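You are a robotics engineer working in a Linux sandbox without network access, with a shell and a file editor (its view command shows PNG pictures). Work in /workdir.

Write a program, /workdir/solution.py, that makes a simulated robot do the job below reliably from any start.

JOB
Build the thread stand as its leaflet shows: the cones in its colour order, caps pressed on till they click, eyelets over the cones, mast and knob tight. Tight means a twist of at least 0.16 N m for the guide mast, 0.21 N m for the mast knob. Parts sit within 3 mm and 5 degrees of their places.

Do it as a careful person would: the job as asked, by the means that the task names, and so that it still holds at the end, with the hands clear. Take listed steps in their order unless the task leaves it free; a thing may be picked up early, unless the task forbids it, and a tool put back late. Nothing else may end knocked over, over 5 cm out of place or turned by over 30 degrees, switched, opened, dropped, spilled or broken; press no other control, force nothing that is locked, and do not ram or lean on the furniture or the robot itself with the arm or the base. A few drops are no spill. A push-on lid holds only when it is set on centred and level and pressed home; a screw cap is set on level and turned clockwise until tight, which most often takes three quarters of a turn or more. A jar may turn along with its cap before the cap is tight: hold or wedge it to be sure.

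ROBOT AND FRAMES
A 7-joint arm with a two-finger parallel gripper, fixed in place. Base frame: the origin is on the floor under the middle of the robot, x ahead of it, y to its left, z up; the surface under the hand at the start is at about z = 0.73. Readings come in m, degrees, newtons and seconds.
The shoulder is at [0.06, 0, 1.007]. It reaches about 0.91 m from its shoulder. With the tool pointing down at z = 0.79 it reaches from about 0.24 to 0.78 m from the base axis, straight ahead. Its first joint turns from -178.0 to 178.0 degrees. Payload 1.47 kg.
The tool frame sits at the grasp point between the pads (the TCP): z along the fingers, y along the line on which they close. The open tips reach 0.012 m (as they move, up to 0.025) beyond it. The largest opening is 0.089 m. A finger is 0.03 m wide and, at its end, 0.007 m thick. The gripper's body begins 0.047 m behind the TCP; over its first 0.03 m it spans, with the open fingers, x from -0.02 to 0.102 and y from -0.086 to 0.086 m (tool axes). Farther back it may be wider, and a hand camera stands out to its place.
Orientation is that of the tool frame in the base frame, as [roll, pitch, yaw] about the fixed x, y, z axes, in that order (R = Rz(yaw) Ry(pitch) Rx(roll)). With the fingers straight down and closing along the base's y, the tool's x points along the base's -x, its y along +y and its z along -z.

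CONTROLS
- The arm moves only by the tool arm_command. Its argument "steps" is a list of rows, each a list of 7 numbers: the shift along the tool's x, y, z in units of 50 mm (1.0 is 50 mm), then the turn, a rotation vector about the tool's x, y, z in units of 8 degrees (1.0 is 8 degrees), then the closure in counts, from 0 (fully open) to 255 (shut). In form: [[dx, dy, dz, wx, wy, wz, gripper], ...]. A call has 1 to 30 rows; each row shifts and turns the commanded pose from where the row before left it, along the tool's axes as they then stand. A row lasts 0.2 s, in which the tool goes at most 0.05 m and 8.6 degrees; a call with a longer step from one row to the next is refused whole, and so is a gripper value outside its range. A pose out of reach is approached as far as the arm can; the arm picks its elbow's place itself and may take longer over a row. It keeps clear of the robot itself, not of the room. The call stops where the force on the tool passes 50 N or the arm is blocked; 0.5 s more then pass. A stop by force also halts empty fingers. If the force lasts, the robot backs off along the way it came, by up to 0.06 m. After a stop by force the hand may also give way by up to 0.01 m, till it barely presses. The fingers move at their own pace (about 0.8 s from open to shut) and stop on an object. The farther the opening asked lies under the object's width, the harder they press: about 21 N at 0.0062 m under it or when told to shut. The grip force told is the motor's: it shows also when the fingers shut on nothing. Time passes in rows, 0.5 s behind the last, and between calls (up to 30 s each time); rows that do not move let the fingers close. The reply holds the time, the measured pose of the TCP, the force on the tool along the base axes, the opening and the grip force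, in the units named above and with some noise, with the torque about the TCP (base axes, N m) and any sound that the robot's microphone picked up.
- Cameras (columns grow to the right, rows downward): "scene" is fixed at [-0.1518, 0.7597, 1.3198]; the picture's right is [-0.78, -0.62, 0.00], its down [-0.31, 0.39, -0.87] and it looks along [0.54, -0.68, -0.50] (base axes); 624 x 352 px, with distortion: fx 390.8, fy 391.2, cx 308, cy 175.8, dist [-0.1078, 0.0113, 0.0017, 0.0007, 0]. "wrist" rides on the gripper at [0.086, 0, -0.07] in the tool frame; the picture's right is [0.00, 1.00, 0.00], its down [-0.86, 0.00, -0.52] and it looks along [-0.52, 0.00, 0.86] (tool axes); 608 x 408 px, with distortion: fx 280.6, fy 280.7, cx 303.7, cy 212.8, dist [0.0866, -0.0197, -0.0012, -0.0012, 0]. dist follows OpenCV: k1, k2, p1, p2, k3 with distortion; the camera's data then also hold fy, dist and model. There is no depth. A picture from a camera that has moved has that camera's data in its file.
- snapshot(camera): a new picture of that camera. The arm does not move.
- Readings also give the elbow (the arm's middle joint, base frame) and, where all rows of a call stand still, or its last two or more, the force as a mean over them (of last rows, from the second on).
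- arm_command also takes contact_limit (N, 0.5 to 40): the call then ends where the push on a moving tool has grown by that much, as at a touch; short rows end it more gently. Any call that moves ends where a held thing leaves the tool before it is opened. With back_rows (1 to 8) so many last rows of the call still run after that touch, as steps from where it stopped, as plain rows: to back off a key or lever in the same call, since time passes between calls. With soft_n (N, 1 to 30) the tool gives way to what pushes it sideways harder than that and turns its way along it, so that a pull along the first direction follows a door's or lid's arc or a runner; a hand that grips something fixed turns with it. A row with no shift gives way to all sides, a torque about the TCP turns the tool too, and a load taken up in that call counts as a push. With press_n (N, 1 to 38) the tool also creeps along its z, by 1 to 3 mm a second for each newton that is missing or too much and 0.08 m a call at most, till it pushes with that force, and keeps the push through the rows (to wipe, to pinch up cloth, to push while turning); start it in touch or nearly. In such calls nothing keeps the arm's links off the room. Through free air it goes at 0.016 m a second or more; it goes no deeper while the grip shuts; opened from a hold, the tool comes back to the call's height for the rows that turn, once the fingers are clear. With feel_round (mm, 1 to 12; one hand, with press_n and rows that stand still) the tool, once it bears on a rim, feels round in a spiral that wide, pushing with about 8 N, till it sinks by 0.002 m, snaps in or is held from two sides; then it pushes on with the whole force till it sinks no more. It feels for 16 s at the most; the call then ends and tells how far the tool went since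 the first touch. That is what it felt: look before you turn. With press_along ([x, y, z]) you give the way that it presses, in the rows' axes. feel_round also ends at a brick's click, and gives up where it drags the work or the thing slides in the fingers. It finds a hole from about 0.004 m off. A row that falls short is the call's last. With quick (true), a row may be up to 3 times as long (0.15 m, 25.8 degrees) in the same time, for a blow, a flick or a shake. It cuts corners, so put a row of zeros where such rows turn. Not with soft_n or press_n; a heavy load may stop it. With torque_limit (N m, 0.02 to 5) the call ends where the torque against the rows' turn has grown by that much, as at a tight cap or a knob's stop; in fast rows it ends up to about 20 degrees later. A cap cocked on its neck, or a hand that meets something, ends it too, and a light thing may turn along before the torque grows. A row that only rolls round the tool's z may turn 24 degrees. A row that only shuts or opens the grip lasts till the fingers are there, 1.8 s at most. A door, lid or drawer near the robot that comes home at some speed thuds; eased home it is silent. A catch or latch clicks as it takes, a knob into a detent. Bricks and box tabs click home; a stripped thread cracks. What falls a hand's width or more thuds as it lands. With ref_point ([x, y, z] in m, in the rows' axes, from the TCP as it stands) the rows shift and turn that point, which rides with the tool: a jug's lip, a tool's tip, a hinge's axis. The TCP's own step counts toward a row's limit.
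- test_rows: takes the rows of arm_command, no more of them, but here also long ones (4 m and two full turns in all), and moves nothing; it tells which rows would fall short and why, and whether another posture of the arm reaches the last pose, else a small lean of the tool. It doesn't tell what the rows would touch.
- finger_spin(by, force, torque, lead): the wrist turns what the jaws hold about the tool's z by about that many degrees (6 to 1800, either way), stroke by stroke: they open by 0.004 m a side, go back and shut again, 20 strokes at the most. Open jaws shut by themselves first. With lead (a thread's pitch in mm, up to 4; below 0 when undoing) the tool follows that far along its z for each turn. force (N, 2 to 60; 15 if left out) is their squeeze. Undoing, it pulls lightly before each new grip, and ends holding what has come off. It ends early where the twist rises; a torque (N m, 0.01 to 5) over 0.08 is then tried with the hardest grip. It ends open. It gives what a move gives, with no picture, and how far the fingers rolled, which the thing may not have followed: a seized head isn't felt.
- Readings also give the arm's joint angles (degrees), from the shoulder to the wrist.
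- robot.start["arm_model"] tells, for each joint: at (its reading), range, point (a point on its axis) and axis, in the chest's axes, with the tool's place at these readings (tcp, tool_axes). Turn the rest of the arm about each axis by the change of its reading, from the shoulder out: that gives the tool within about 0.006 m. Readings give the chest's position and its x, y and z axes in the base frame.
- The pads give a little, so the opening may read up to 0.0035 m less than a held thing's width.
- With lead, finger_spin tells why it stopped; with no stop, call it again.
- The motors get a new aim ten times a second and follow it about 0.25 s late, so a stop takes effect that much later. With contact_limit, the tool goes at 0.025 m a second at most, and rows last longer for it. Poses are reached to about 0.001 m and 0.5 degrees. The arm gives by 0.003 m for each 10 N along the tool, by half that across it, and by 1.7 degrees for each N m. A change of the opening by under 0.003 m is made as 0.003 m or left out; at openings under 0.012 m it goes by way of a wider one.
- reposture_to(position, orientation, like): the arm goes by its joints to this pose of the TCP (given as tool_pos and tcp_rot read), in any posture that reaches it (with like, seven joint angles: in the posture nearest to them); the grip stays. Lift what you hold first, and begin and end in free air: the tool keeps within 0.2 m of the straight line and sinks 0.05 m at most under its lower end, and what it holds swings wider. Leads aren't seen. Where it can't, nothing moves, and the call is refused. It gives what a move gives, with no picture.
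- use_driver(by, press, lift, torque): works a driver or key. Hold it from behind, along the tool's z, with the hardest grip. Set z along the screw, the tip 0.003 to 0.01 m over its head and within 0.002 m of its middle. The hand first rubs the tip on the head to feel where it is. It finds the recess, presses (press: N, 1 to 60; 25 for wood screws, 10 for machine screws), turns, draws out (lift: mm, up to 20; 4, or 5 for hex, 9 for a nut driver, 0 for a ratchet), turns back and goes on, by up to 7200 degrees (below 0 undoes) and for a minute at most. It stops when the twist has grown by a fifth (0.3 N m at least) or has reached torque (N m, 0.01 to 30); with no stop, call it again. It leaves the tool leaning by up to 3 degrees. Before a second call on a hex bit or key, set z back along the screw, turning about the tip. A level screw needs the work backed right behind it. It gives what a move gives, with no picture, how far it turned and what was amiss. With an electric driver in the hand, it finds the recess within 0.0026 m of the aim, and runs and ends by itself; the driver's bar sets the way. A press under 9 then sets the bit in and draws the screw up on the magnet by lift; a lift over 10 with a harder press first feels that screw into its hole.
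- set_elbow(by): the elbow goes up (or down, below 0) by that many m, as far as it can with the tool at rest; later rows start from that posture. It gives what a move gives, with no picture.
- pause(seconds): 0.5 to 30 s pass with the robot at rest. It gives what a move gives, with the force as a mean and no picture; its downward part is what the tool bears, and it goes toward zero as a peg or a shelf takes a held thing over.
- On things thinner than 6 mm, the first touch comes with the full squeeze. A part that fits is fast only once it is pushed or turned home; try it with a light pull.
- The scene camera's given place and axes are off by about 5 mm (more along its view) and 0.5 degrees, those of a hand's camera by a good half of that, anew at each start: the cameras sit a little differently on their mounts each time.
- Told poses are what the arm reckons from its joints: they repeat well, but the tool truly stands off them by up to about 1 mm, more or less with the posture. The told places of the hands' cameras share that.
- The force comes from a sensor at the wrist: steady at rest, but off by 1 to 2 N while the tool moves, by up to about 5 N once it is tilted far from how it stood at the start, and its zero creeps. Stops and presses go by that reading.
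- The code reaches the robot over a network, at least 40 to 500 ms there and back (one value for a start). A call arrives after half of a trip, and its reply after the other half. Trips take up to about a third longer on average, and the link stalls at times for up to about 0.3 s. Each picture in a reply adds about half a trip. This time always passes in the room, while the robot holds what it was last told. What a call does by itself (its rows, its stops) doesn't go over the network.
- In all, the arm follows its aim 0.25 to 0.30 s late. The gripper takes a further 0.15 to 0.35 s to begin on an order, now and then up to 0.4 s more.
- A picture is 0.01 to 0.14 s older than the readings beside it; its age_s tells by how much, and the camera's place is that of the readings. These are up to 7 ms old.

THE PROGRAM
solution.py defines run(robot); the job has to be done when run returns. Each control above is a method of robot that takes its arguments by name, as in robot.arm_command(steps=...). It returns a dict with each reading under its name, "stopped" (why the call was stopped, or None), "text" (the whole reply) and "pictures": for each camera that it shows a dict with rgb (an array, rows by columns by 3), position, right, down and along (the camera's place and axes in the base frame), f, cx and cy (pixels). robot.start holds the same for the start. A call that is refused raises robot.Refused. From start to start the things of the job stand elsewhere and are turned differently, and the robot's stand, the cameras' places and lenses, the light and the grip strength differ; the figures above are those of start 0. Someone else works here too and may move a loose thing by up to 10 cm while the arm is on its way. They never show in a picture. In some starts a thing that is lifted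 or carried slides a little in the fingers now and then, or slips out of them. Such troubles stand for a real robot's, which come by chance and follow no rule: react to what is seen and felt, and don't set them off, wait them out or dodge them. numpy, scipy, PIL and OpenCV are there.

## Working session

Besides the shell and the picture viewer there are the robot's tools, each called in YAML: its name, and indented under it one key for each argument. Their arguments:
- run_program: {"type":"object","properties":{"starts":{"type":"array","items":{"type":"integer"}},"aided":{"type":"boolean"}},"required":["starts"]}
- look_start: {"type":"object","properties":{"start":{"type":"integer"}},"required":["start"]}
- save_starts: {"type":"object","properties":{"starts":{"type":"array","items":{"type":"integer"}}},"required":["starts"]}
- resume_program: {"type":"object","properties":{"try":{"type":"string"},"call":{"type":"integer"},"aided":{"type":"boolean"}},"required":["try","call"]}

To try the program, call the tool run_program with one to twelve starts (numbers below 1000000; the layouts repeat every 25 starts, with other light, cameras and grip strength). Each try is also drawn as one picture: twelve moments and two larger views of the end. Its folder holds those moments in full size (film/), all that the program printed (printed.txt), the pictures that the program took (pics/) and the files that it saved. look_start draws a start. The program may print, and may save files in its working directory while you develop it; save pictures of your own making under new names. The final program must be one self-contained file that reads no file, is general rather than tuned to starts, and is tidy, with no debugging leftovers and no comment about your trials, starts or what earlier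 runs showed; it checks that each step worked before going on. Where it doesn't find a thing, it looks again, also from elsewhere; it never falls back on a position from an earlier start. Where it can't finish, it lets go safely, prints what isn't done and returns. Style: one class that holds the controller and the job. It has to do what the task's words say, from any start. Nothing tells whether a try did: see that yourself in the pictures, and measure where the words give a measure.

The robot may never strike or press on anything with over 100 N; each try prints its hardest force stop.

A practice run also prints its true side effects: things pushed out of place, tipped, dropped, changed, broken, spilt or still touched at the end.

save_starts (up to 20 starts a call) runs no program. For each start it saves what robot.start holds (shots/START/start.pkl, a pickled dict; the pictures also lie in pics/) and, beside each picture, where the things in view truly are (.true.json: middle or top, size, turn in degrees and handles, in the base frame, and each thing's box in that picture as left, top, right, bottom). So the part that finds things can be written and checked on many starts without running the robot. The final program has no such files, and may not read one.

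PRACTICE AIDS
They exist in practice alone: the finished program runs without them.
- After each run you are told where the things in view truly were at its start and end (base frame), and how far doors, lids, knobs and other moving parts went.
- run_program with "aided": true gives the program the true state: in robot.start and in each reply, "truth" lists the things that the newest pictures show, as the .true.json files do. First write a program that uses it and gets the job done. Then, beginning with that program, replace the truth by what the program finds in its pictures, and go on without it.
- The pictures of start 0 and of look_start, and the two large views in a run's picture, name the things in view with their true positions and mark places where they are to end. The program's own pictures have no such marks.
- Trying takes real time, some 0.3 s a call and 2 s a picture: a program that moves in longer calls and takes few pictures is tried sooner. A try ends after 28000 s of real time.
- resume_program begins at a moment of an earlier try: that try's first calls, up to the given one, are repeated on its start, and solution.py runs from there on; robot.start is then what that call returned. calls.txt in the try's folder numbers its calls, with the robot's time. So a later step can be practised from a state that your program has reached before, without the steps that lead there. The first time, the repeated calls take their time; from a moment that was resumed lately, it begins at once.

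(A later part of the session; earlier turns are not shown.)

run_program:
  starts: [25,75,100,125,5,8,11,12,17,18,20,22]
  aided: true

```text
start 25: the program ran to its end; ended at 111 s after 63 calls; force stops 0; side effects: none; picture: runs/009_start25/film.png
truly, at the start (base frame, m): spool pin middle [0.565, -0.151, 0.81], turned -90.0 degrees; cone seat middle [0.47, -0.175, 0.751], turned -90.0 degrees; red thread cone middle [0.478, 0.33, 0.791], turned 125.0 degrees; spool pin middle [0.565, -0.197, 0.81], turned -90.0 degrees; cone seat middle [0.416, -0.272, 0.751], turned 50.0 degrees; yellow thread cone middle [0.383, 0.305, 0.791], turned -105.0 degrees; spool pin middle [0.565, -0.243, 0.81], turned -90.0 degrees; cone seat middle [0.304, -0.206, 0.751], turned -39.0 degrees; blue thread cone middle [0.56, 0.325, 0.791], turned -90.0 degrees; spool pin middle [0.565, -0.289, 0.81], turned -90.0 degrees; cone seat middle [0.643, -0.352, 0.742], turned 85.0 degrees; green thread cone middle [0.298, 0.288, 0.791], turned 5.0 degrees; thread guide middle [0.358, 0.05, 0.761], turned -90.0 degrees; spool cap middle [0.342, 0.481, 0.744], turned 133.0 degrees; spool cap middle [0.403, 0.414, 0.748], turned 8.0 degrees; spool cap middle [0.305, 0.412, 0.748], turned -52.0 degrees
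truly, at the end (base frame, m): cone seat middle [0.498, 0.165, 0.776], turned -65.0 degrees; red thread cone middle [0.499, 0.165, 0.82], turned 85.0 degrees; spool pin middle [0.565, -0.197, 0.81], turned -90.0 degrees; cone seat middle [0.416, -0.272, 0.751], turned 50.0 degrees; yellow thread cone middle [0.383, 0.305, 0.791], turned -105.0 degrees; spool pin middle [0.565, -0.243, 0.81], turned -90.0 degrees; cone seat middle [0.304, -0.206, 0.751], turned -39.0 degrees; blue thread cone middle [0.56, 0.325, 0.791], turned -90.0 degrees; spool pin middle [0.565, -0.289, 0.81], turned -90.0 degrees; cone seat middle [0.643, -0.352, 0.742], turned 85.0 degrees; green thread cone middle [0.298, 0.288, 0.791], turned 5.0 degrees; thread guide middle [0.358, 0.05, 0.761], turned -90.0 degrees; spool cap middle [0.342, 0.481, 0.744], turned 134.0 degrees; spool cap middle [0.5, 0.165, 0.883], turned -35.0 degrees; spool cap middle [0.305, 0.412, 0.748], turned -52.0 degrees; spool cap middle [0.355, 0.427, 0.748], turned -90.0 degrees

start 75: the program ran to its end; ended at 123 s after 59 calls; force stops 0; side effects: none; picture: runs/009_start75/film.png
truly, at the start (base frame, m): spool pin middle [0.565, -0.151, 0.81], turned -90.0 degrees; cone seat middle [0.47, -0.175, 0.751], turned -90.0 degrees; red thread cone middle [0.478, 0.33, 0.791], turned 125.0 degrees; spool pin middle [0.565, -0.197, 0.81], turned -90.0 degrees; cone seat middle [0.416, -0.272, 0.751], turned 50.0 degrees; yellow thread cone middle [0.383, 0.305, 0.791], turned -105.0 degrees; spool pin middle [0.565, -0.243, 0.81], turned -90.0 degrees; cone seat middle [0.304, -0.206, 0.751], turned -39.0 degrees; blue thread cone middle [0.56, 0.325, 0.791], turned -90.0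 degrees; spool pin middle [0.565, -0.289, 0.81], turned -90.0 degrees; cone seat middle [0.643, -0.352, 0.742], turned 85.0 degrees; green thread cone middle [0.298, 0.288, 0.791], turned 5.0 degrees; thread guide middle [0.358, 0.05, 0.761], turned -90.0 degrees; spool cap middle [0.342, 0.481, 0.744], turned 133.0 degrees; spool cap middle [0.403, 0.414, 0.748], turned 8.0 degrees; spool cap middle [0.305, 0.412, 0.748], turned -52.0 degrees
truly, at the end (base frame, m): spool pin middle [0.428, 0.086, 0.745], turned -177.0 degrees; cone seat middle [0.499, 0.166, 0.776], turned -67.0 degrees; red thread cone middle [0.5, 0.165, 0.82], turned 83.0 degrees; spool pin middle [0.565, -0.197, 0.81], turned -90.0 degrees; cone seat middle [0.416, -0.272, 0.751], turned 50.0 degrees; yellow thread cone middle [0.383, 0.305, 0.791], turned -105.0 degrees; spool pin middle [0.565, -0.243, 0.81], turned -90.0 degrees; cone seat middle [0.304, -0.206, 0.751], turned -39.0 degrees; blue thread cone middle [0.56, 0.325, 0.791], turned -90.0 degrees; spool pin middle [0.565, -0.289, 0.81], turned -90.0 degrees; cone seat middle [0.643, -0.352, 0.742], turned 85.0 degrees; green thread cone middle [0.298, 0.288, 0.791], turned 5.0 degrees; thread guide middle [0.358, 0.05, 0.761], turned -90.0 degrees; spool cap middle [0.342, 0.481, 0.744], turned 134.0 degrees; spool cap middle [0.5, 0.167, 0.881], turned -35.0 degrees; spool cap middle [0.305, 0.412, 0.748], turned -52.0 degrees

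start 100: the program ran to its end; ended at 60 s after 57 calls; force stops 0; side effects: none; picture: runs/009_start100/film.png
truly, at the start (base frame, m): spool pin middle [0.565, -0.151, 0.81], turned -90.0 degrees; cone seat middle [0.47, -0.175, 0.751], turned -90.0 degrees; red thread cone middle [0.478, 0.33, 0.791], turned 125.0 degrees; spool pin middle [0.565, -0.197, 0.81], turned -90.0 degrees; cone seat middle [0.416, -0.272, 0.751], turned 50.0 degrees; yellow thread cone middle [0.383, 0.305, 0.791], turned -105.0 degrees; spool pin middle [0.565, -0.243, 0.81], turned -90.0 degrees; cone seat middle [0.304, -0.206, 0.751], turned -39.0 degrees; blue thread cone middle [0.56, 0.325, 0.791], turned -90.0 degrees; spool pin middle [0.565, -0.289, 0.81], turned -90.0 degrees; cone seat middle [0.643, -0.352, 0.742], turned 85.0 degrees; green thread cone middle [0.298, 0.288, 0.791], turned 5.0 degrees; thread guide middle [0.358, 0.05, 0.761], turned -90.0 degrees; spool cap middle [0.342, 0.481, 0.744], turned 133.0 degrees; spool cap middle [0.403, 0.414, 0.748], turned 8.0 degrees; spool cap middle [0.305, 0.412, 0.748], turned -52.0 degrees
truly, at the end (base frame, m): spool pin middle [0.565, -0.151, 0.81], turned -90.0 degrees; cone seat middle [0.47, -0.175, 0.751], turned -90.0 degrees; red thread cone middle [0.478, 0.33, 0.791], turned 125.0 degrees; spool pin middle [0.565, -0.197, 0.81], turned -90.0 degrees; cone seat middle [0.416, -0.272, 0.751], turned 50.0 degrees; yellow thread cone middle [0.383, 0.305, 0.791], turned -105.0 degrees; spool pin middle [0.565, -0.243, 0.81], turned -90.0 degrees; cone seat middle [0.304, -0.206, 0.751], turned -39.0 degrees; blue thread cone middle [0.56, 0.325, 0.791], turned -90.0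 degrees; spool pin middle [0.565, -0.289, 0.81], turned -90.0 degrees; cone seat middle [0.643, -0.352, 0.742], turned 85.0 degrees; green thread cone middle [0.298, 0.288, 0.791], turned 5.0 degrees; thread guide middle [0.358, 0.05, 0.761], turned -90.0 degrees; spool cap middle [0.342, 0.481, 0.744], turned 133.0 degrees; spool cap middle [0.403, 0.414, 0.748], turned 8.0 degrees; spool cap middle [0.305, 0.412, 0.748], turned -52.0 degrees

start 125: the program ran to its end; ended at 238 s after 119 calls; force stops 0; side effects: none; picture: runs/009_start125/film.png
truly, at the start (base frame, m): spool pin middle [0.565, -0.151, 0.81], turned -90.0 degrees; cone seat middle [0.47, -0.175, 0.751], turned -90.0 degrees; red thread cone middle [0.478, 0.33, 0.791], turned 125.0 degrees; spool pin middle [0.565, -0.197, 0.81], turned -90.0 degrees; cone seat middle [0.416, -0.272, 0.751], turned 50.0 degrees; yellow thread cone middle [0.383, 0.305, 0.791], turned -105.0 degrees; spool pin middle [0.565, -0.243, 0.81], turned -90.0 degrees; cone seat middle [0.304, -0.206, 0.751], turned -39.0 degrees; blue thread cone middle [0.56, 0.325, 0.791], turned -90.0 degrees; spool pin middle [0.565, -0.289, 0.81], turned -90.0 degrees; cone seat middle [0.643, -0.352, 0.742], turned 85.0 degrees; green thread cone middle [0.298, 0.288, 0.791], turned 5.0 degrees; thread guide middle [0.358, 0.05, 0.761], turned -90.0 degrees; spool cap middle [0.342, 0.481, 0.744], turned 133.0 degrees; spool cap middle [0.403, 0.414, 0.748], turned 8.0 degrees; spool cap middle [0.305, 0.412, 0.748], turned -52.0 degrees
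truly, at the end (base frame, m): spool pin middle [0.565, -0.151, 0.81], turned -90.0 degrees; cone seat middle [0.47, -0.175, 0.751], turned -90.0 degrees; red thread cone middle [0.478, 0.33, 0.791], turned 125.0 degrees; spool pin middle [0.565, -0.197, 0.81], turned -90.0 degrees; cone seat middle [0.416, -0.272, 0.751], turned 50.0 degrees; yellow thread cone middle [0.383, 0.305, 0.791], turned -105.0 degrees; spool pin middle [0.565, -0.243, 0.81], turned -90.0 degrees; cone seat middle [0.304, -0.206, 0.751], turned -39.0 degrees; blue thread cone middle [0.56, 0.325, 0.791], turned -90.0 degrees; spool pin middle [0.565, -0.289, 0.81], turned -90.0 degrees; cone seat middle [0.643, -0.352, 0.742], turned 85.0 degrees; green thread cone middle [0.298, 0.288, 0.791], turned 5.0 degrees; thread guide middle [0.529, 0.05, 0.774], turned -90.0 degrees; spool cap middle [0.342, 0.481, 0.744], turned 133.0 degrees; spool cap middle [0.403, 0.414, 0.748], turned 8.0 degrees; spool cap middle [0.305, 0.412, 0.748], turned -52.0 degrees

start 5: the program ran to its end; ended at 54 s after 36 calls; force stops 0; side effects: none; picture: runs/009_start5/film.png
truly, at the start (base frame, m): spool pin middle [0.648, 0.293, 0.81], turned -45.0 degrees; cone seat middle [0.641, 0.173, 0.751], turned -134.0 degrees; red thread cone middle [0.277, 0.526, 0.791], turned -160.0 degrees; spool pin middle [0.68, 0.26, 0.81], turned -45.0 degrees; cone seat middle [0.831, 0.209, 0.747], turned -121.0 degrees; yellow thread cone middle [0.24, 0.693, 0.791], turned -45.0 degrees; spool pin middle [0.713, 0.228, 0.81], turned -45.0 degrees; cone seat middle [0.8, 0.102, 0.747], turned 27.0 degrees; blue thread cone middle [0.308, 0.626, 0.791], turned -45.0 degrees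; spool pin middle [0.745, 0.195, 0.81], turned -45.0 degrees; cone seat middle [0.582, 0.09, 0.751], turned -139.0 degrees; green thread cone middle [0.177, 0.622, 0.791], turned -45.0 degrees; thread guide middle [0.359, 0.288, 0.761], turned -45.0 degrees; spool cap middle [0.173, 0.386, 0.748], turned -103.0 degrees; spool cap middle [0.104, 0.449, 0.748], turned -89.0 degrees; spool cap middle [0.152, 0.508, 0.748], turned 88.0 degrees
truly, at the end (base frame, m): spool pin middle [0.648, 0.293, 0.81], turned -45.0 degrees; cone seat middle [0.641, 0.173, 0.751], turned -134.0 degrees; red thread cone middle [0.277, 0.526, 0.791], turned -160.0 degrees; spool pin middle [0.68, 0.26, 0.81], turned -45.0 degrees; cone seat middle [0.831, 0.209, 0.747], turned -121.0 degrees; yellow thread cone middle [0.24, 0.693, 0.791], turned -45.0 degrees; spool pin middle [0.713, 0.228, 0.81], turned -45.0 degrees; cone seat middle [0.8, 0.102, 0.747], turned 27.0 degrees; blue thread cone middle [0.308, 0.626, 0.791], turned -45.0 degrees; spool pin middle [0.745, 0.195, 0.81], turned -45.0 degrees; cone seat middle [0.582, 0.09, 0.751], turned -139.0 degrees; green thread cone middle [0.177, 0.622, 0.791], turned -45.0 degrees; thread guide middle [0.359, 0.288, 0.761], turned -45.0 degrees; spool cap middle [0.173, 0.386, 0.748], turned -103.0 degrees; spool cap middle [0.104, 0.449, 0.748], turned -89.0 degrees; spool cap middle [0.152, 0.508, 0.748], turned 88.0 degrees

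start 8: the program ran to its end; ended at 53 s after 36 calls; force stops 0; side effects: none; picture: runs/009_start8/film.png
truly, at the start (base frame, m): spool pin middle [0.615, -0.101, 0.81], turned -90.0 degrees; cone seat middle [0.686, -0.218, 0.747], turned 121.0 degrees; red thread cone middle [0.342, 0.441, 0.791], turned 171.0 degrees; spool pin middle [0.615, -0.147, 0.81], turned -90.0 degrees; cone seat middle [0.656, -0.33, 0.749], turned 121.0 degrees; yellow thread cone middle [0.61, 0.47, 0.791], turned -90.0 degrees; spool pin middle [0.615, -0.193, 0.81], turned -90.0 degrees; cone seat middle [0.512, -0.18, 0.751], turned -14.0 degrees; blue thread cone middle [0.61, 0.375, 0.791], turned -90.0 degrees; spool pin middle [0.615, -0.239, 0.81], turned -90.0 degrees; cone seat middle [0.367, -0.164, 0.751], turned -139.0 degrees; green thread cone middle [0.523, 0.439, 0.791], turned -176.0 degrees; thread guide middle [0.407, 0.1, 0.761], turned -90.0 degrees; spool cap middle [0.509, 0.538, 0.744], turned -3.0 degrees; spool cap middle [0.406, 0.321, 0.748], turned -21.0 degrees; spool cap middle [0.462, 0.453, 0.748], turned -95.0 degrees
truly, at the end (base frame, m): spool pin middle [0.615, -0.101, 0.81], turned -90.0 degrees; cone seat middle [0.686, -0.218, 0.747], turned 121.0 degrees; red thread cone middle [0.342, 0.441, 0.791], turned 171.0 degrees; spool pin middle [0.615, -0.147, 0.81], turned -90.0 degrees; cone seat middle [0.656, -0.33, 0.749], turned 121.0 degrees; yellow thread cone middle [0.61, 0.47, 0.791], turned -90.0 degrees; spool pin middle [0.615, -0.193, 0.81], turned -90.0 degrees; cone seat middle [0.512, -0.18, 0.751], turned -14.0 degrees; blue thread cone middle [0.61, 0.375, 0.791], turned -90.0 degrees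; spool pin middle [0.615, -0.239, 0.81], turned -90.0 degrees; cone seat middle [0.367, -0.164, 0.751], turned -139.0 degrees; green thread cone middle [0.523, 0.439, 0.791], turned -176.0 degrees; thread guide middle [0.407, 0.1, 0.761], turned -90.0 degrees; spool cap middle [0.509, 0.538, 0.744], turned -3.0 degrees; spool cap middle [0.406, 0.321, 0.748], turned -21.0 degrees; spool cap middle [0.462, 0.453, 0.748], turned -95.0 degrees

start 11: the program ran to its end; ended at 49 s after 29 calls; force stops 0; side effects: none; picture: runs/009_start11/film.png
truly, at the start (base frame, m): spool pin middle [0.612, 0.328, 0.81], turned -45.0 degrees; cone seat middle [0.528, 0.191, 0.751], turned 58.0 degrees; red thread cone middle [0.209, 0.59, 0.791], turned -45.0 degrees; spool pin middle [0.645, 0.296, 0.81], turned -45.0 degrees; cone seat middle [0.543, 0.021, 0.751], turned 26.0 degrees; yellow thread cone middle [0.205, 0.728, 0.791], turned -45.0 degrees; spool pin middle [0.677, 0.263, 0.81], turned -45.0 degrees; cone seat middle [0.637, 0.152, 0.751], turned 3.0 degrees; blue thread cone middle [0.272, 0.661, 0.791], turned -45.0 degrees; spool pin middle [0.71, 0.231, 0.81], turned -45.0 degrees; cone seat middle [0.559, 0.113, 0.751], turned -45.0 degrees; green thread cone middle [0.115, 0.624, 0.791], turned 97.0 degrees; thread guide middle [0.324, 0.324, 0.761], turned -45.0 degrees; spool cap middle [0.228, 0.513, 0.748], turned 179.0 degrees; spool cap middle [0.165, 0.537, 0.748], turned -145.0 degrees; spool cap middle [0.049, 0.476, 0.744], turned -42.0 degrees
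truly, at the end (base frame, m): spool pin middle [0.612, 0.328, 0.81], turned -45.0 degrees; cone seat middle [0.528, 0.191, 0.751], turned 58.0 degrees; red thread cone middle [0.209, 0.59, 0.791], turned -45.0 degrees; spool pin middle [0.645, 0.296, 0.81], turned -45.0 degrees; cone seat middle [0.543, 0.021, 0.751], turned 26.0 degrees; yellow thread cone middle [0.205, 0.728, 0.791], turned -45.0 degrees; spool pin middle [0.677, 0.263, 0.81], turned -45.0 degrees; cone seat middle [0.637, 0.152, 0.751], turned 3.0 degrees; blue thread cone middle [0.272, 0.661, 0.791], turned -45.0 degrees; spool pin middle [0.71, 0.231, 0.81], turned -45.0 degrees; cone seat middle [0.559, 0.113, 0.751], turned -45.0 degrees; green thread cone middle [0.115, 0.624, 0.791], turned 97.0 degrees; thread guide middle [0.324, 0.324, 0.761], turned -45.0 degrees; spool cap middle [0.228, 0.513, 0.748], turned 179.0 degrees; spool cap middle [0.165, 0.537, 0.748], turned -145.0 degrees; spool cap middle [0.049, 0.476, 0.744], turned -42.0 degrees

start 12: the program ran to its end; ended at 66 s after 36 calls; force stops 0; side effects: none; picture: runs/009_start12/film.png
truly, at the start (base frame, m): spool pin middle [0.648, 0.293, 0.81], turned -45.0 degrees; cone seat middle [0.601, -0.003, 0.751], turned 132.0 degrees; red thread cone middle [0.218, 0.553, 0.791], turned -177.0 degrees; spool pin middle [0.68, 0.26, 0.81], turned -45.0 degrees; cone seat middle [0.647, 0.1, 0.751], turned 156.0 degrees; yellow thread cone middle [0.24, 0.693, 0.791], turned -45.0 degrees; spool pin middle [0.713, 0.228, 0.81], turned -45.0 degrees; cone seat middle [0.53, 0.141, 0.751], turned -45.0 degrees; blue thread cone middle [0.308, 0.626, 0.791], turned -45.0 degrees; spool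 pin middle [0.745, 0.195, 0.81], turned -45.0 degrees; cone seat middle [0.781, 0.25, 0.747], turned 180.0 degrees; green thread cone middle [0.137, 0.587, 0.791], turned -38.0 degrees; thread guide middle [0.359, 0.288, 0.761], turned -45.0 degrees; spool cap middle [0.02, 0.559, 0.744], turned 68.0 degrees; spool cap middle [0.174, 0.47, 0.748], turned -45.0 degrees; spool cap middle [0.189, 0.651, 0.748], turned -87.0 degrees
truly, at the end (base frame, m): spool pin middle [0.648, 0.293, 0.81], turned -45.0 degrees; cone seat middle [0.601, -0.003, 0.751], turned 132.0 degrees; red thread cone middle [0.218, 0.553, 0.791], turned -177.0 degrees; spool pin middle [0.68, 0.26, 0.81], turned -45.0 degrees; cone seat middle [0.647, 0.1, 0.751], turned 156.0 degrees; yellow thread cone middle [0.24, 0.693, 0.791], turned -45.0 degrees; spool pin middle [0.713, 0.228, 0.81], turned -45.0 degrees; cone seat middle [0.53, 0.141, 0.751], turned -45.0 degrees; blue thread cone middle [0.308, 0.626, 0.791], turned -45.0 degrees; spool pin middle [0.745, 0.195, 0.81], turned -45.0 degrees; cone seat middle [0.781, 0.25, 0.747], turned 180.0 degrees; green thread cone middle [0.137, 0.587, 0.791], turned -38.0 degrees; thread guide middle [0.359, 0.288, 0.761], turned -45.0 degrees; spool cap middle [0.02, 0.559, 0.744], turned 68.0 degrees; spool cap middle [0.174, 0.47, 0.748], turned -45.0 degrees; spool cap middle [0.189, 0.651, 0.748], turned -87.0 degrees

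start 17: the program ran to its end; ended at 46 s after 29 calls; force stops 0; side effects: none; picture: runs/009_start17/film.png
truly, at the start (base frame, m): spool pin middle [0.399, -0.471, 0.81], turned -135.0 degrees; cone seat middle [0.266, -0.64, 0.751], turned 107.0 degrees; red thread cone middle [0.628, -0.068, 0.791], turned 164.0 degrees; spool pin middle [0.366, -0.504, 0.81], turned -135.0 degrees; cone seat middle [0.248, -0.531, 0.751], turned -46.0 degrees; yellow thread cone middle [0.799, -0.064, 0.791], turned -135.0 degrees; spool pin middle [0.334, -0.536, 0.81], turned -135.0 degrees; cone seat middle [0.241, -0.34, 0.751], turned 94.0 degrees; blue thread cone middle [0.732, -0.131, 0.791], turned -135.0 degrees; spool pin middle [0.301, -0.569, 0.81], turned -135.0 degrees; cone seat middle [0.139, -0.383, 0.751], turned -120.0 degrees; green thread cone middle [0.697, 0.013, 0.791], turned 111.0 degrees; thread guide middle [0.394, -0.182, 0.761], turned -135.0 degrees; spool cap middle [0.47, 0.005, 0.744], turned 7.0 degrees; spool cap middle [0.663, 0.084, 0.748], turned -150.0 degrees; spool cap middle [0.553, -0.024, 0.748], turned 127.0 degrees
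truly, at the end (base frame, m): spool pin middle [0.399, -0.471, 0.81], turned -135.0 degrees; cone seat middle [0.266, -0.64, 0.751], turned 107.0 degrees; red thread cone middle [0.628, -0.068, 0.791], turned 164.0 degrees; spool pin middle [0.366, -0.504, 0.81], turned -135.0 degrees; cone seat middle [0.248, -0.531, 0.751], turned -46.0 degrees; yellow thread cone middle [0.799, -0.064, 0.791], turned -135.0 degrees; spool pin middle [0.334, -0.536, 0.81], turned -135.0 degrees; cone seat middle [0.241, -0.34, 0.751], turned 94.0 degrees; blue thread cone middle [0.732, -0.131, 0.791], turned -135.0 degrees; spool pin middle [0.301, -0.569, 0.81], turned -135.0 degrees; cone seat middle [0.139, -0.383, 0.751], turned -120.0 degrees; green thread cone middle [0.697, 0.013, 0.791], turned 111.0 degrees; thread guide middle [0.394, -0.182, 0.761], turned -135.0 degrees; spool cap middle [0.47, 0.005, 0.744], turned 7.0 degrees; spool cap middle [0.663, 0.084, 0.748], turned -150.0 degrees; spool cap middle [0.553, -0.024, 0.748], turned 127.0 degrees

start 18: the program ran to its end; ended at 78 s after 36 calls; force stops 0; side effects: none; picture: runs/009_start18/film.png
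truly, at the start (base frame, m): spool pin middle [0.648, 0.293, 0.81], turned -45.0 degrees; cone seat middle [0.674, 0.18, 0.751], turned 31.0 degrees; red thread cone middle [0.281, 0.525, 0.791], turned -68.0 degrees; spool pin middle [0.68, 0.26, 0.81], turned -45.0 degrees; cone seat middle [0.806, 0.11, 0.747], turned -31.0 degrees; yellow thread cone middle [0.24, 0.693, 0.791], turned -45.0 degrees; spool pin middle [0.713, 0.228, 0.81], turned -45.0 degrees; cone seat middle [0.808, 0.242, 0.742], turned -14.0 degrees; blue thread cone middle [0.308, 0.626, 0.791], turned -45.0 degrees; spool pin middle [0.745, 0.195, 0.81], turned -45.0 degrees; cone seat middle [0.625, -0.025, 0.751], turned -60.0 degrees; green thread cone middle [0.088, 0.472, 0.791], turned -148.0 degrees; thread guide middle [0.359, 0.288, 0.761], turned -45.0 degrees; spool cap middle [0.084, 0.672, 0.739], turned 91.0 degrees; spool cap middle [0.159, 0.418, 0.748], turned 28.0 degrees; spool cap middle [0.196, 0.51, 0.748], turned -31.0 degrees
truly, at the end (base frame, m): spool pin middle [0.648, 0.293, 0.81], turned -45.0 degrees; cone seat middle [0.674, 0.18, 0.751], turned 31.0 degrees; red thread cone middle [0.281, 0.525, 0.791], turned -68.0 degrees; spool pin middle [0.68, 0.26, 0.81], turned -45.0 degrees; cone seat middle [0.806, 0.11, 0.747], turned -31.0 degrees; yellow thread cone middle [0.24, 0.693, 0.791], turned -45.0 degrees; spool pin middle [0.713, 0.228, 0.81], turned -45.0 degrees; cone seat middle [0.808, 0.242, 0.742], turned -14.0 degrees; blue thread cone middle [0.308, 0.626, 0.791], turned -45.0 degrees; spool pin middle [0.745, 0.195, 0.81], turned -45.0 degrees; cone seat middle [0.625, -0.025, 0.751], turned -60.0 degrees; green thread cone middle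 [0.088, 0.472, 0.791], turned -148.0 degrees; thread guide middle [0.359, 0.288, 0.761], turned -45.0 degrees; spool cap middle [0.084, 0.672, 0.739], turned 91.0 degrees; spool cap middle [0.159, 0.418, 0.748], turned 28.0 degrees; spool cap middle [0.196, 0.51, 0.748], turned -31.0 degrees

start 20: the program ran to its end; ended at 46 s after 29 calls; force stops 0; side effects: none; picture: runs/009_start20/film.png
truly, at the start (base frame, m): spool pin middle [0.577, 0.363, 0.81], turned -45.0 degrees; cone seat middle [0.556, 0.288, 0.751], turned 77.0 degrees; red thread cone middle [0.173, 0.626, 0.791], turned -45.0 degrees; spool pin middle [0.61, 0.331, 0.81], turned -45.0 degrees; cone seat middle [0.692, 0.327, 0.749], turned 57.0 degrees; yellow thread cone middle [0.17, 0.764, 0.791], turned -45.0 degrees; spool pin middle [0.642, 0.298, 0.81], turned -45.0 degrees; cone seat middle [0.715, 0.206, 0.751], turned -178.0 degrees; blue thread cone middle [0.237, 0.697, 0.791], turned -45.0 degrees; spool pin middle [0.675, 0.266, 0.81], turned -45.0 degrees; cone seat middle [0.523, 0.044, 0.751], turned 22.0 degrees; green thread cone middle [0.106, 0.693, 0.791], turned -45.0 degrees; thread guide middle [0.288, 0.359, 0.761], turned -45.0 degrees; spool cap middle [0.207, 0.552, 0.748], turned 164.0 degrees; spool cap middle [0.145, 0.571, 0.748], turned -159.0 degrees; spool cap middle [0.044, 0.554, 0.748], turned 127.0 degrees
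truly, at the end (base frame, m): spool pin middle [0.577, 0.363, 0.81], turned -45.0 degrees; cone seat middle [0.556, 0.288, 0.751], turned 77.0 degrees; red thread cone middle [0.173, 0.626, 0.791], turned -45.0 degrees; spool pin middle [0.61, 0.331, 0.81], turned -45.0 degrees; cone seat middle [0.692, 0.327, 0.749], turned 57.0 degrees; yellow thread cone middle [0.17, 0.764, 0.791], turned -45.0 degrees; spool pin middle [0.642, 0.298, 0.81], turned -45.0 degrees; cone seat middle [0.715, 0.206, 0.751], turned -178.0 degrees; blue thread cone middle [0.237, 0.697, 0.791], turned -45.0 degrees; spool pin middle [0.675, 0.266, 0.81], turned -45.0 degrees; cone seat middle [0.523, 0.044, 0.751], turned 22.0 degrees; green thread cone middle [0.106, 0.693, 0.791], turned -45.0 degrees; thread guide middle [0.288, 0.359, 0.761], turned -45.0 degrees; spool cap middle [0.207, 0.552, 0.748], turned 164.0 degrees; spool cap middle [0.145, 0.571, 0.748], turned -159.0 degrees; spool cap middle [0.044, 0.554, 0.748], turned 127.0 degrees

start 22: the program ran to its end; ended at 59 s after 36 calls; force stops 0; side effects: none; picture: runs/009_start22/film.png
truly, at the start (base frame, m): spool pin middle [0.615, -0.101, 0.81], turned -90.0 degrees; cone seat middle [0.553, -0.119, 0.751], turned -25.0 degrees; red thread cone middle [0.515, 0.37, 0.791], turned -90.0 degrees; spool pin middle [0.615, -0.147, 0.81], turned -90.0 degrees; cone seat middle [0.627, -0.344, 0.747], turned -175.0 degrees; yellow thread cone middle [0.61, 0.47, 0.791], turned -90.0 degrees; spool pin middle [0.615, -0.193, 0.81], turned -90.0 degrees; cone seat middle [0.383, -0.231, 0.751], turned -120.0 degrees; blue thread cone middle [0.61, 0.375, 0.791], turned -90.0 degrees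; spool pin middle [0.615, -0.239, 0.81], turned -90.0 degrees; cone seat middle [0.439, -0.324, 0.75], turned 12.0 degrees; green thread cone middle [0.517, 0.474, 0.791], turned -93.0 degrees; thread guide middle [0.408, 0.1, 0.761], turned -90.0 degrees; spool cap middle [0.333, 0.499, 0.745], turned -106.0 degrees; spool cap middle [0.443, 0.353, 0.748], turned -180.0 degrees; spool cap middle [0.359, 0.397, 0.748], turned -41.0 degrees
truly, at the end (base frame, m): spool pin middle [0.615, -0.101, 0.81], turned -90.0 degrees; cone seat middle [0.553, -0.119, 0.751], turned -25.0 degrees; red thread cone middle [0.515, 0.37, 0.791], turned -90.0 degrees; spool pin middle [0.615, -0.147, 0.81], turned -90.0 degrees; cone seat middle [0.627, -0.344, 0.747], turned -175.0 degrees; yellow thread cone middle [0.61, 0.47, 0.791], turned -90.0 degrees; spool pin middle [0.615, -0.193, 0.81], turned -90.0 degrees; cone seat middle [0.383, -0.231, 0.751], turned -120.0 degrees; blue thread cone middle [0.61, 0.375, 0.791], turned -90.0 degrees; spool pin middle [0.615, -0.239, 0.81], turned -90.0 degrees; cone seat middle [0.439, -0.324, 0.75], turned 12.0 degrees; green thread cone middle [0.517, 0.474, 0.791], turned -93.0 degrees; thread guide middle [0.408, 0.1, 0.761], turned -90.0 degrees; spool cap middle [0.333, 0.499, 0.745], turned -106.0 degrees; spool cap middle [0.443, 0.353, 0.748], turned -180.0 degrees; spool cap middle [0.359, 0.397, 0.748], turned -41.0 degrees
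```

```bash
cd /workdir; for s in 25 75 125 100; do d=runs/009_start$s; echo $d; cat $d/log.txt | sed 's/the force on the tool changed.*/touch/; s/mean force: .[^]]*.//; s/ J3.7 [-0-9]* [-0-9]*//; s/ r [-0-9.]* [-0-9.]* / /' | cut -c1-900 ; done; for s in 5 8 11 12 17 18 20 22; do tail -1 runs/009_start$s/log.txt | cut -c1-150; done
```

```text
runs/009_start25
resync -1.0 -1.4 0.6
grip t11/13 p 563.4 -151.4 875.5 99.8 F 0.7 -0.1 -0.2 Tz 0.0 o11.5/28 
resync 0.8 1.2 -0.9
err -0.3 -1.1
err -0.5 0.2
err -0.4 0.1
err 1.1 -0.4
try t20/33 p 498.3 164.9 900.1 129.9 F 0.0 0.0 -0.3 Tz 0.01 o11.5/28 stopped in row 4: touch
feel t38/106 p 498.6 165.6 879.0 129.9 F -1.6 -2.4 8.4 Tz -0.02 o12.0/27  the tool went since the first touch: [0.0, 0.0008, -0.0015]
deep t40/111 p 498.1 165.8 879.1 129.9 F 0.3 -1.2 0.3 Tz 0.0 o12.0/28 stopped in row 3: touch
press t41/116 p 499.0 165.9 878.9 129.9 F -1.9 -2.6 10.6 Tz -0.01 o12.0/28 
press t43/121 p 500.3 166.4 878.0 129.9 F -4.9 -3.6 23.2 Tz 0.02 o12.5/28 
resync -2.5 -1.2 -6.8
pull t45/129 p 497.8 165.2 878.2 129.9 F 0.2 -0.7 0.5 Tz 0.0 o12.0/28
deep t47/135 p 498.6 165.7 878.1 129.9 F -0.2 -0.6 0.5 Tz 0.0 o12.0/28 stopped in row 5: touch
up t49/140 p 497.2 165.8 929.1 129.9 F 0.0 0.0 -0.3 Tz -0.01 o29.6/0
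resync 0.2 -0.2 -1.5
grip t55/151 p 469.6 -174.0 767.8 99.8 F 0.9 0.4 2.2 Tz -0.02 o32.3/28 
resync -0.5 1.7 0.8
err -0.4 -1.1
err -0.2 1.1
err 0.6 -0.0
err -0.3 -0.6
try t64/165 p 496.8 164.1 904.7 130.0 F 0.3 0.3 -0.5 Tz 0.0 o32.3/28
deep t68/176 p 497.3 164.8 839.3 130.0 F -0.3 -0.2 1.1 Tz 0.0 o32.3/28 stopped in row 16: touch
drop t70/180 p 497.1 164.5 842.2 130.0 F 0.2 0.1 -0.1 Tz -0.01 o44.5/0 
grip t76/190 p 478.8 329.7 835.5 169.9 F 0.2 -0.1 -0.2 Tz -0.01 o40.3/28 
deep t86/206 p 498.3 163.5 864.6 129.9 F 0.0 -0.1 0.4 Tz -0.01 o40.3/28 stopped in row 1: touch
drop t88/208 p 498.3 163.5 864.5 129.9 F 0.3 0.0 -0.1 Tz -0.01 o54.7/0 
resync -0.5 -1.8 -0.7
resync 1.2 2.0 1.0
grip t94/215 p 404.6 415.9 767.3 169.8 F 0.1 0.1 0.3 Tz -0.02 o27.5/28 
resync -0.5 -1.8 -0.5
err 1.3 0.6
err -0.4 -0.7
err 0.3 -0.0
try t100/226 p 498.4 163.4 903.6 129.8 F 0.3 0.1 0.7 Tz 0.0 o27.5/28 stopped in row 9: touch
press 8 t102/232 p 499.6 163.5 903.3 129.8 F -0.1 0.0 7.6 Tz 0.0 o27.5/28 
press 14 t104/237 p 501.3 164.8 902.8 129.8 F 0.0 -0.2 13.0 Tz -0.02 o27.5/28 
press 20 t106/241 p 502.3 165.5 901.6 129.8 F -1.2 -0.5 20.4 Tz 0.0 o27.5/28  heard: snap
press 28 t108/246 p 502.8 165.3 896.4 129.8 F -1.7 -1.2 24.0 Tz 0.02 o27.5/28 
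drop t110/252 p 502.4 164.8 896.7 129.8 F 0.3 0.1 -0.1 Tz 0.0 o45.6/0 
resync -4.3 -1.4 -9.4
runs/009_start75
grip t7/9 p 564.9 -150.5 874.8 100.0 F -0.4 0.1 0.0 Tz 0.0 o11.6/28 
err -0.2 2.0
err -0.4 -0.5
err -0.4 -0.3
err 0.6 0.3
try t17/27 p 497.2 166.5 899.6 129.9 F 0.2 0.3 0.5 Tz -0.01 o11.6/28 stopped in row 4: touch
feel t34/98 p 497.8 166.8 898.5 130.5 F -1.1 -1.0 7.8 Tz 0.01 o11.6/28  the tool went since the first touch: [-0.0002, 0.0, -0.0013]
deep t35/102 p 497.6 166.4 898.5 130.0 F -0.1 -0.4 0.3 Tz 0.0 o11.6/28 stopped in row 3: touch
press t37/110 p 497.9 167.0 898.3 129.7 F -1.3 -0.7 11.1 Tz 0.01 o11.6/28 
press t39/116 p 499.1 166.5 890.2 129.5 F -1.9 -3.1 17.8 Tz 0.03 o12.0/28 
resync -2.9 0.0 -6.7
pull t41/126 p 496.2 166.5 892.2 129.6 F -0.3 -0.2 -0.2 Tz 0.0 o11.6/27
deep t43/131 p 497.3 167.3 890.1 129.5 F 0.3 -0.3 0.5 Tz 0.0 o11.6/28 stopped in row 6: touch
up t45/138 p 495.8 166.2 929.6 129.5 F -0.1 0.2 -0.2 Tz 0.0 o29.6/0
resync 1.0 0.3 -2.1
grip t51/150 p 471.4 -174.6 768.6 100.3 F 0.1 -0.7 3.4 Tz -0.01 o32.0/27 
resync -0.9 -0.2 1.4
err 0.9 1.7
err -0.2 -0.0
try t58/162 p 497.6 165.6 905.7 130.3 F 0.1 -0.2 0.1 Tz 0.0 o32.0/28
deep t62/167 p 497.5 166.4 830.5 130.3 F 0.1 0.2 -0.1 Tz 0.0 o32.0/27
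drop t64/170 p 497.2 166.0 833.6 130.3 F -0.1 0.0 -0.3 Tz 0.0 o45.2/0 
resync -0.6 0.8 1.6
grip t70/181 p 477.0 330.4 836.2 170.3 F -0.1 -0.3 -0.1 Tz 0.0 o40.4/28 
resync 1.5 -1.9 -1.9
deep t80/199 p 498.1 166.0 865.3 130.4 F -0.4 -0.1 0.0 Tz -0.01 o40.4/28 stopped in row 29: touch
drop t81/204 p 498.2 166.0 865.3 130.4 F 0.3 0.2 -0.5 Tz -0.01 o54.8/0 
resync -1.9 0.9 3.1
grip t89/216 p 400.9 415.7 768.8 170.2 F 0.1 -0.7 2.1 Tz 0.0 o27.6/27 
resync 1.4 -0.2 -2.9
err -3.0 3.5
err 0.1 -0.1
try t95/229 p 495.9 168.4 901.7 130.3 F 0.1 -0.1 0.0 Tz 0.0 o27.6/27 stopped in row 10: touch
feel t113/285 p 496.1 168.6 901.2 130.0 F 1.0 -0.3 6.8 Tz 0.0 o27.6/28  the tool went since the first touch: [-0.0005, -0.0003, -0.0004]
press 8 t114/292 p 495.6 168.8 901.2 130.0 F 0.8 0.0 7.1 Tz 0.01 o27.6/28 
press 14 t116/298 p 497.2 168.4 900.9 130.0 F -1.2 -1.5 13.3 Tz 0.0 o27.6/28 
press 20 t118/305 p 497.6 168.6 900.7 130.0 F -2.7 -2.1 19.5 Tz -0.01 o27.6/27 
press 28 t120/312 p 498.0 169.0 894.8 130.0 F -4.1 -2.2 23.7 Tz 0.0 o27.2/28 
drop t122/318 p 498.3 169.0 894.8 130.0 F 0.0 0.3 -0.5 Tz 0.0 o45.2/0 
resync -3.9 -0.1 -9.6
runs/009_start125
grip t6/7 p 564.5 249.9 911.9 150.1 F -0.1 0.1 0.2 Tz -0.01 o25.9/28 
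 t7/12 p 565.7 204.9 966.4 150.2 F 3.2 -3.2 0.4 Tz 0.0 o0.0/22 stopped in row 5: the held thing left the tool; the commanded pose is 
err -9.2 -154.6
resync -5.7 161.3 -1.0
err 14.4 -7.8
err 1.5 1.0
resync -0.5 -1.8 -0.1
err -0.8 1.0
try t15/25 p 557.8 50.8 934.8 150.7 F 0.2 -0.2 0.1 Tz 0.0 o0.0/22
turn t19/30 p 557.9 50.8 934.3 -137.4 F -0.3 -0.2 0.4 Tz 0.0 o0.0/22
turn t28/40 p 558.0 51.1 932.7 -137.5 F -0.3 0.3 -0.1 Tz 0.0 o0.0/22
turn t37/49 p 557.6 50.8 931.8 -137.4 F 0.0 0.0 -0.1 Tz 0.02 o0.0/23
turn t45/59 p 558.6 51.1 929.5 -137.5 F 0.2 -0.1 0.1 Tz 0.01 o0.0/23
turn t55/70 p 557.9 51.3 929.2 -137.4 F 0.1 0.2 0.0 Tz 0.0 o0.0/23
turn t64/80 p 557.7 50.9 927.9 -137.4 F 0.0 0.0 0.0 Tz 0.0 o0.0/22
turn t73/90 p 557.8 50.8 925.8 -137.5 F -0.1 0.2 -0.2 Tz 0.01 o0.0/22
turn t82/101 p 557.8 51.3 925.2 -137.4 F 0.1 0.4 0.0 Tz 0.0 o0.0/22
turn t90/111 p 557.8 51.6 923.9 -137.4 F 0.2 0.5 -0.3 Tz 0.01 o0.0/23
spin t98/120 p 558.0 51.5 924.1 150.9 F 0.1 -0.1 0.0 Tz 0.01 o0.0/24  fingers rolled: 0.0 strokes: 0 stopped: the jaws are shut, and hold nothing
t t108/133 p 350.7 49.8 771.1 -0.2 F 0.2 0.3 0.2 Tz 0.01 o31.8/0
grip t111/138 p 350.2 49.9 772.2 -0.2 F 0.1 0.2 0.0 Tz -0.01 o16.1/28 
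lift t112/142 p 350.6 50.3 1009.4 -0.2 F 0.3 -0.1 -0.8 Tz 0.0 o16.1/27
err -1.0 0.9
err 0.4 0.1
err -0.7 0.3
err 0.4 -0.9
try t125/160 p 522.2 49.9 950.6 -0.2 F 0.3 -0.1 -0.8 Tz 0.01 o16.1/28
drop t127/162 p 522.2 49.9 950.3 -0.2 F 0.2 -0.1 -0.1 Tz 0.01 o31.8/0  heard: thud
grip t137/173 p 365.4 -399.2 758.0 79.8 F 0.1 -0.4 0.0 Tz 0.01 o29.7/28 
err 0.5 0.3
err 0.7 0.2
err -0.4 -0.1
try t147/188 p 558.6 50.3 970.8 154.9 F 0.1 -0.2 -0.1 Tz 0.01 o29.7/28
turn t150/194 p 558.7 50.6 970.3 -132.7 F 0.0 -0.1 -0.2 Tz 0.01 o29.7/27
turn t159/205 p 559.1 50.8 968.9 -133.1 F 0.3 0.1 0.3 Tz 0.01 o0.0/24
turn t168/214 p 558.3 50.8 967.2 -133.3 F 0.5 -0.1 0.7 Tz 0.01 o0.0/23
turn t177/222 p 558.9 50.8 966.9 -133.2 F 0.0 0.1 0.1 Tz 0.0 o0.0/23
turn t186/230 p 558.9 50.2 964.8 -133.5 F 0.2 0.2 0.2 Tz 0.01 o0.0/23
turn t194/237 p 558.3 49.9 963.8 -133.5 F 0.2 -0.2 0.2 Tz 0.0 o0.0/23
turn t204/244 p 558.8 50.3 962.8 -133.2 F 0.1 0.1 0.0 Tz 0.01 o0.0/22
turn t213/251 p 558.9 50.3 961.6 -133.4 F 0.3 0.2 0.3 Tz 0.02 o0.0/22
turn t222/258 p 558.8 50.5 960.5 -133.4 F 0.5 -0.1 0.3 Tz 0.01 o0.0/23
spin 0.3 t230/265 p 558.8 50.5 960.7 155.1 F 0.2 -0.1 0.0 Tz 0.0 o0.0/23  fingers rolled: 0.0 strokes: 0 stopped: the jaws are shut, and hold nothing
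spin 0.45 t232/268 p 558.8 50.5 960.7 155.1 F 0.1 0.0 -0.1 Tz 0.0 o0.0/23  fingers rolled: 0.0 strokes: 0 stopped: the jaws are shut, and hold nothing
spin 0.7 t234/270 p 558.8 50.5 960.7 155.1 F 0.1 0.1 0.0 Tz 0.0 o0.0/22  fingers rolled: 0.0 strokes: 0 stopped: the jaws are shut, and hold nothing
spin 1.0 t237/272 p 558.8 50.5 960.7 155.1 F 0.2 -0.1 -0.1 Tz 0.0 o0.0/22  fingers rolled: 0.0 strokes: 0 stopped: the jaws are shut, and hold nothing
runs/009_start100
cam [0.1023 0.9714 1.0672] [0.233835 0.556365 1.      ]
x t5/5 p 233.7 556.2 1000.6 117.8 F 0.4 0.1 0.0 Tz 0.01 o88.8/0
x t6/7 p 233.5 556.2 1000.7 107.7 F 0.1 0.0 0.0 Tz 0.0 o88.8/0
x t16/19 p 234.2 556.0 1000.7 17.6 F 0.2 -0.1 0.1 Tz 0.0 o0.0/23
{'stopped': None, 'text': 'would fall short: row 1, 2, 3 (row 1: the arm is stretched; short by 0.014 m and 0.0 degrees; no clear posture reaches the last pose from here)', 'would fall short': 'row 1, 2, 3 (row 1: the arm is stretched; short by 0.014 m and 0.0 degrees; no clear posture reaches the last pose from here)', 'truth': [{'name': 'spool pin', 'centre': [0.565, -0.151, 0.81], 'size': [0.012, 0.012, 0.142], 'yaw': -90.0, 'tilt': 0, 'foot_top_z': [0.739, 0.881]}, {'name': 'cone seat', 'centre': [0.47, -0.175, 0.751], 'size': [0.056, 0.056, 0.024], 'yaw': -90.0, 'tilt': 0, 'foot_top_z': [0.739, 0.763]}, {'name': 'red thread cone', 'centre': [0.478, 0.33, 0.791], 'size': [0.054, 0.054, 0.104], 'yaw': 125.0, 'tilt': 0, 'foot_top_z': [0.739, 0.843]}, {'name': 'spool pin', 'centre': [0.565, -0.197, 0.81], 'size': [0.012, 0.012, 0.142], 'yaw': -90.0, 'tilt': 0, 'foot_top_z': [0.739, 0.88
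resync 51.6 -86.5 6.8
t t50/64 p 623.4 -314.3 919.6 r -179.7 -20.2 -19.3 F -0.8 -0.3 0.6 Tz 0.02 o88.8/0 J3/7 -31 -29
t t45/61 p 46.1 451.3 919.1 r 180.0 -19.6 101.2 F -0.2 0.1 0.0 Tz 0.0 o88.8/0 J3/7 17 -21
resync -9.8 -20.0 -0.8
t t42/59 p 446.1 4.6 920.2 r -179.4 -20.2 10.2 F -0.3 -0.4 -0.3 Tz 0.01 o88.8/0 J3/7 27 -34
resync -1.1 -2.6 0.1
t t42/52 p 657.4 309.5 919.5 r -179.7 -19.9 37.5 F 0.2 -0.3 -0.4 Tz 0.03 o88.9/0 J3/7 -4 -17
t t55/74 p 416.9 -308.2 920.3 r -179.9 -20.2 -30.4 F 0.1 -0.5 0.0 Tz 0.03 o88.7/0 J3/7 -15 -15
```

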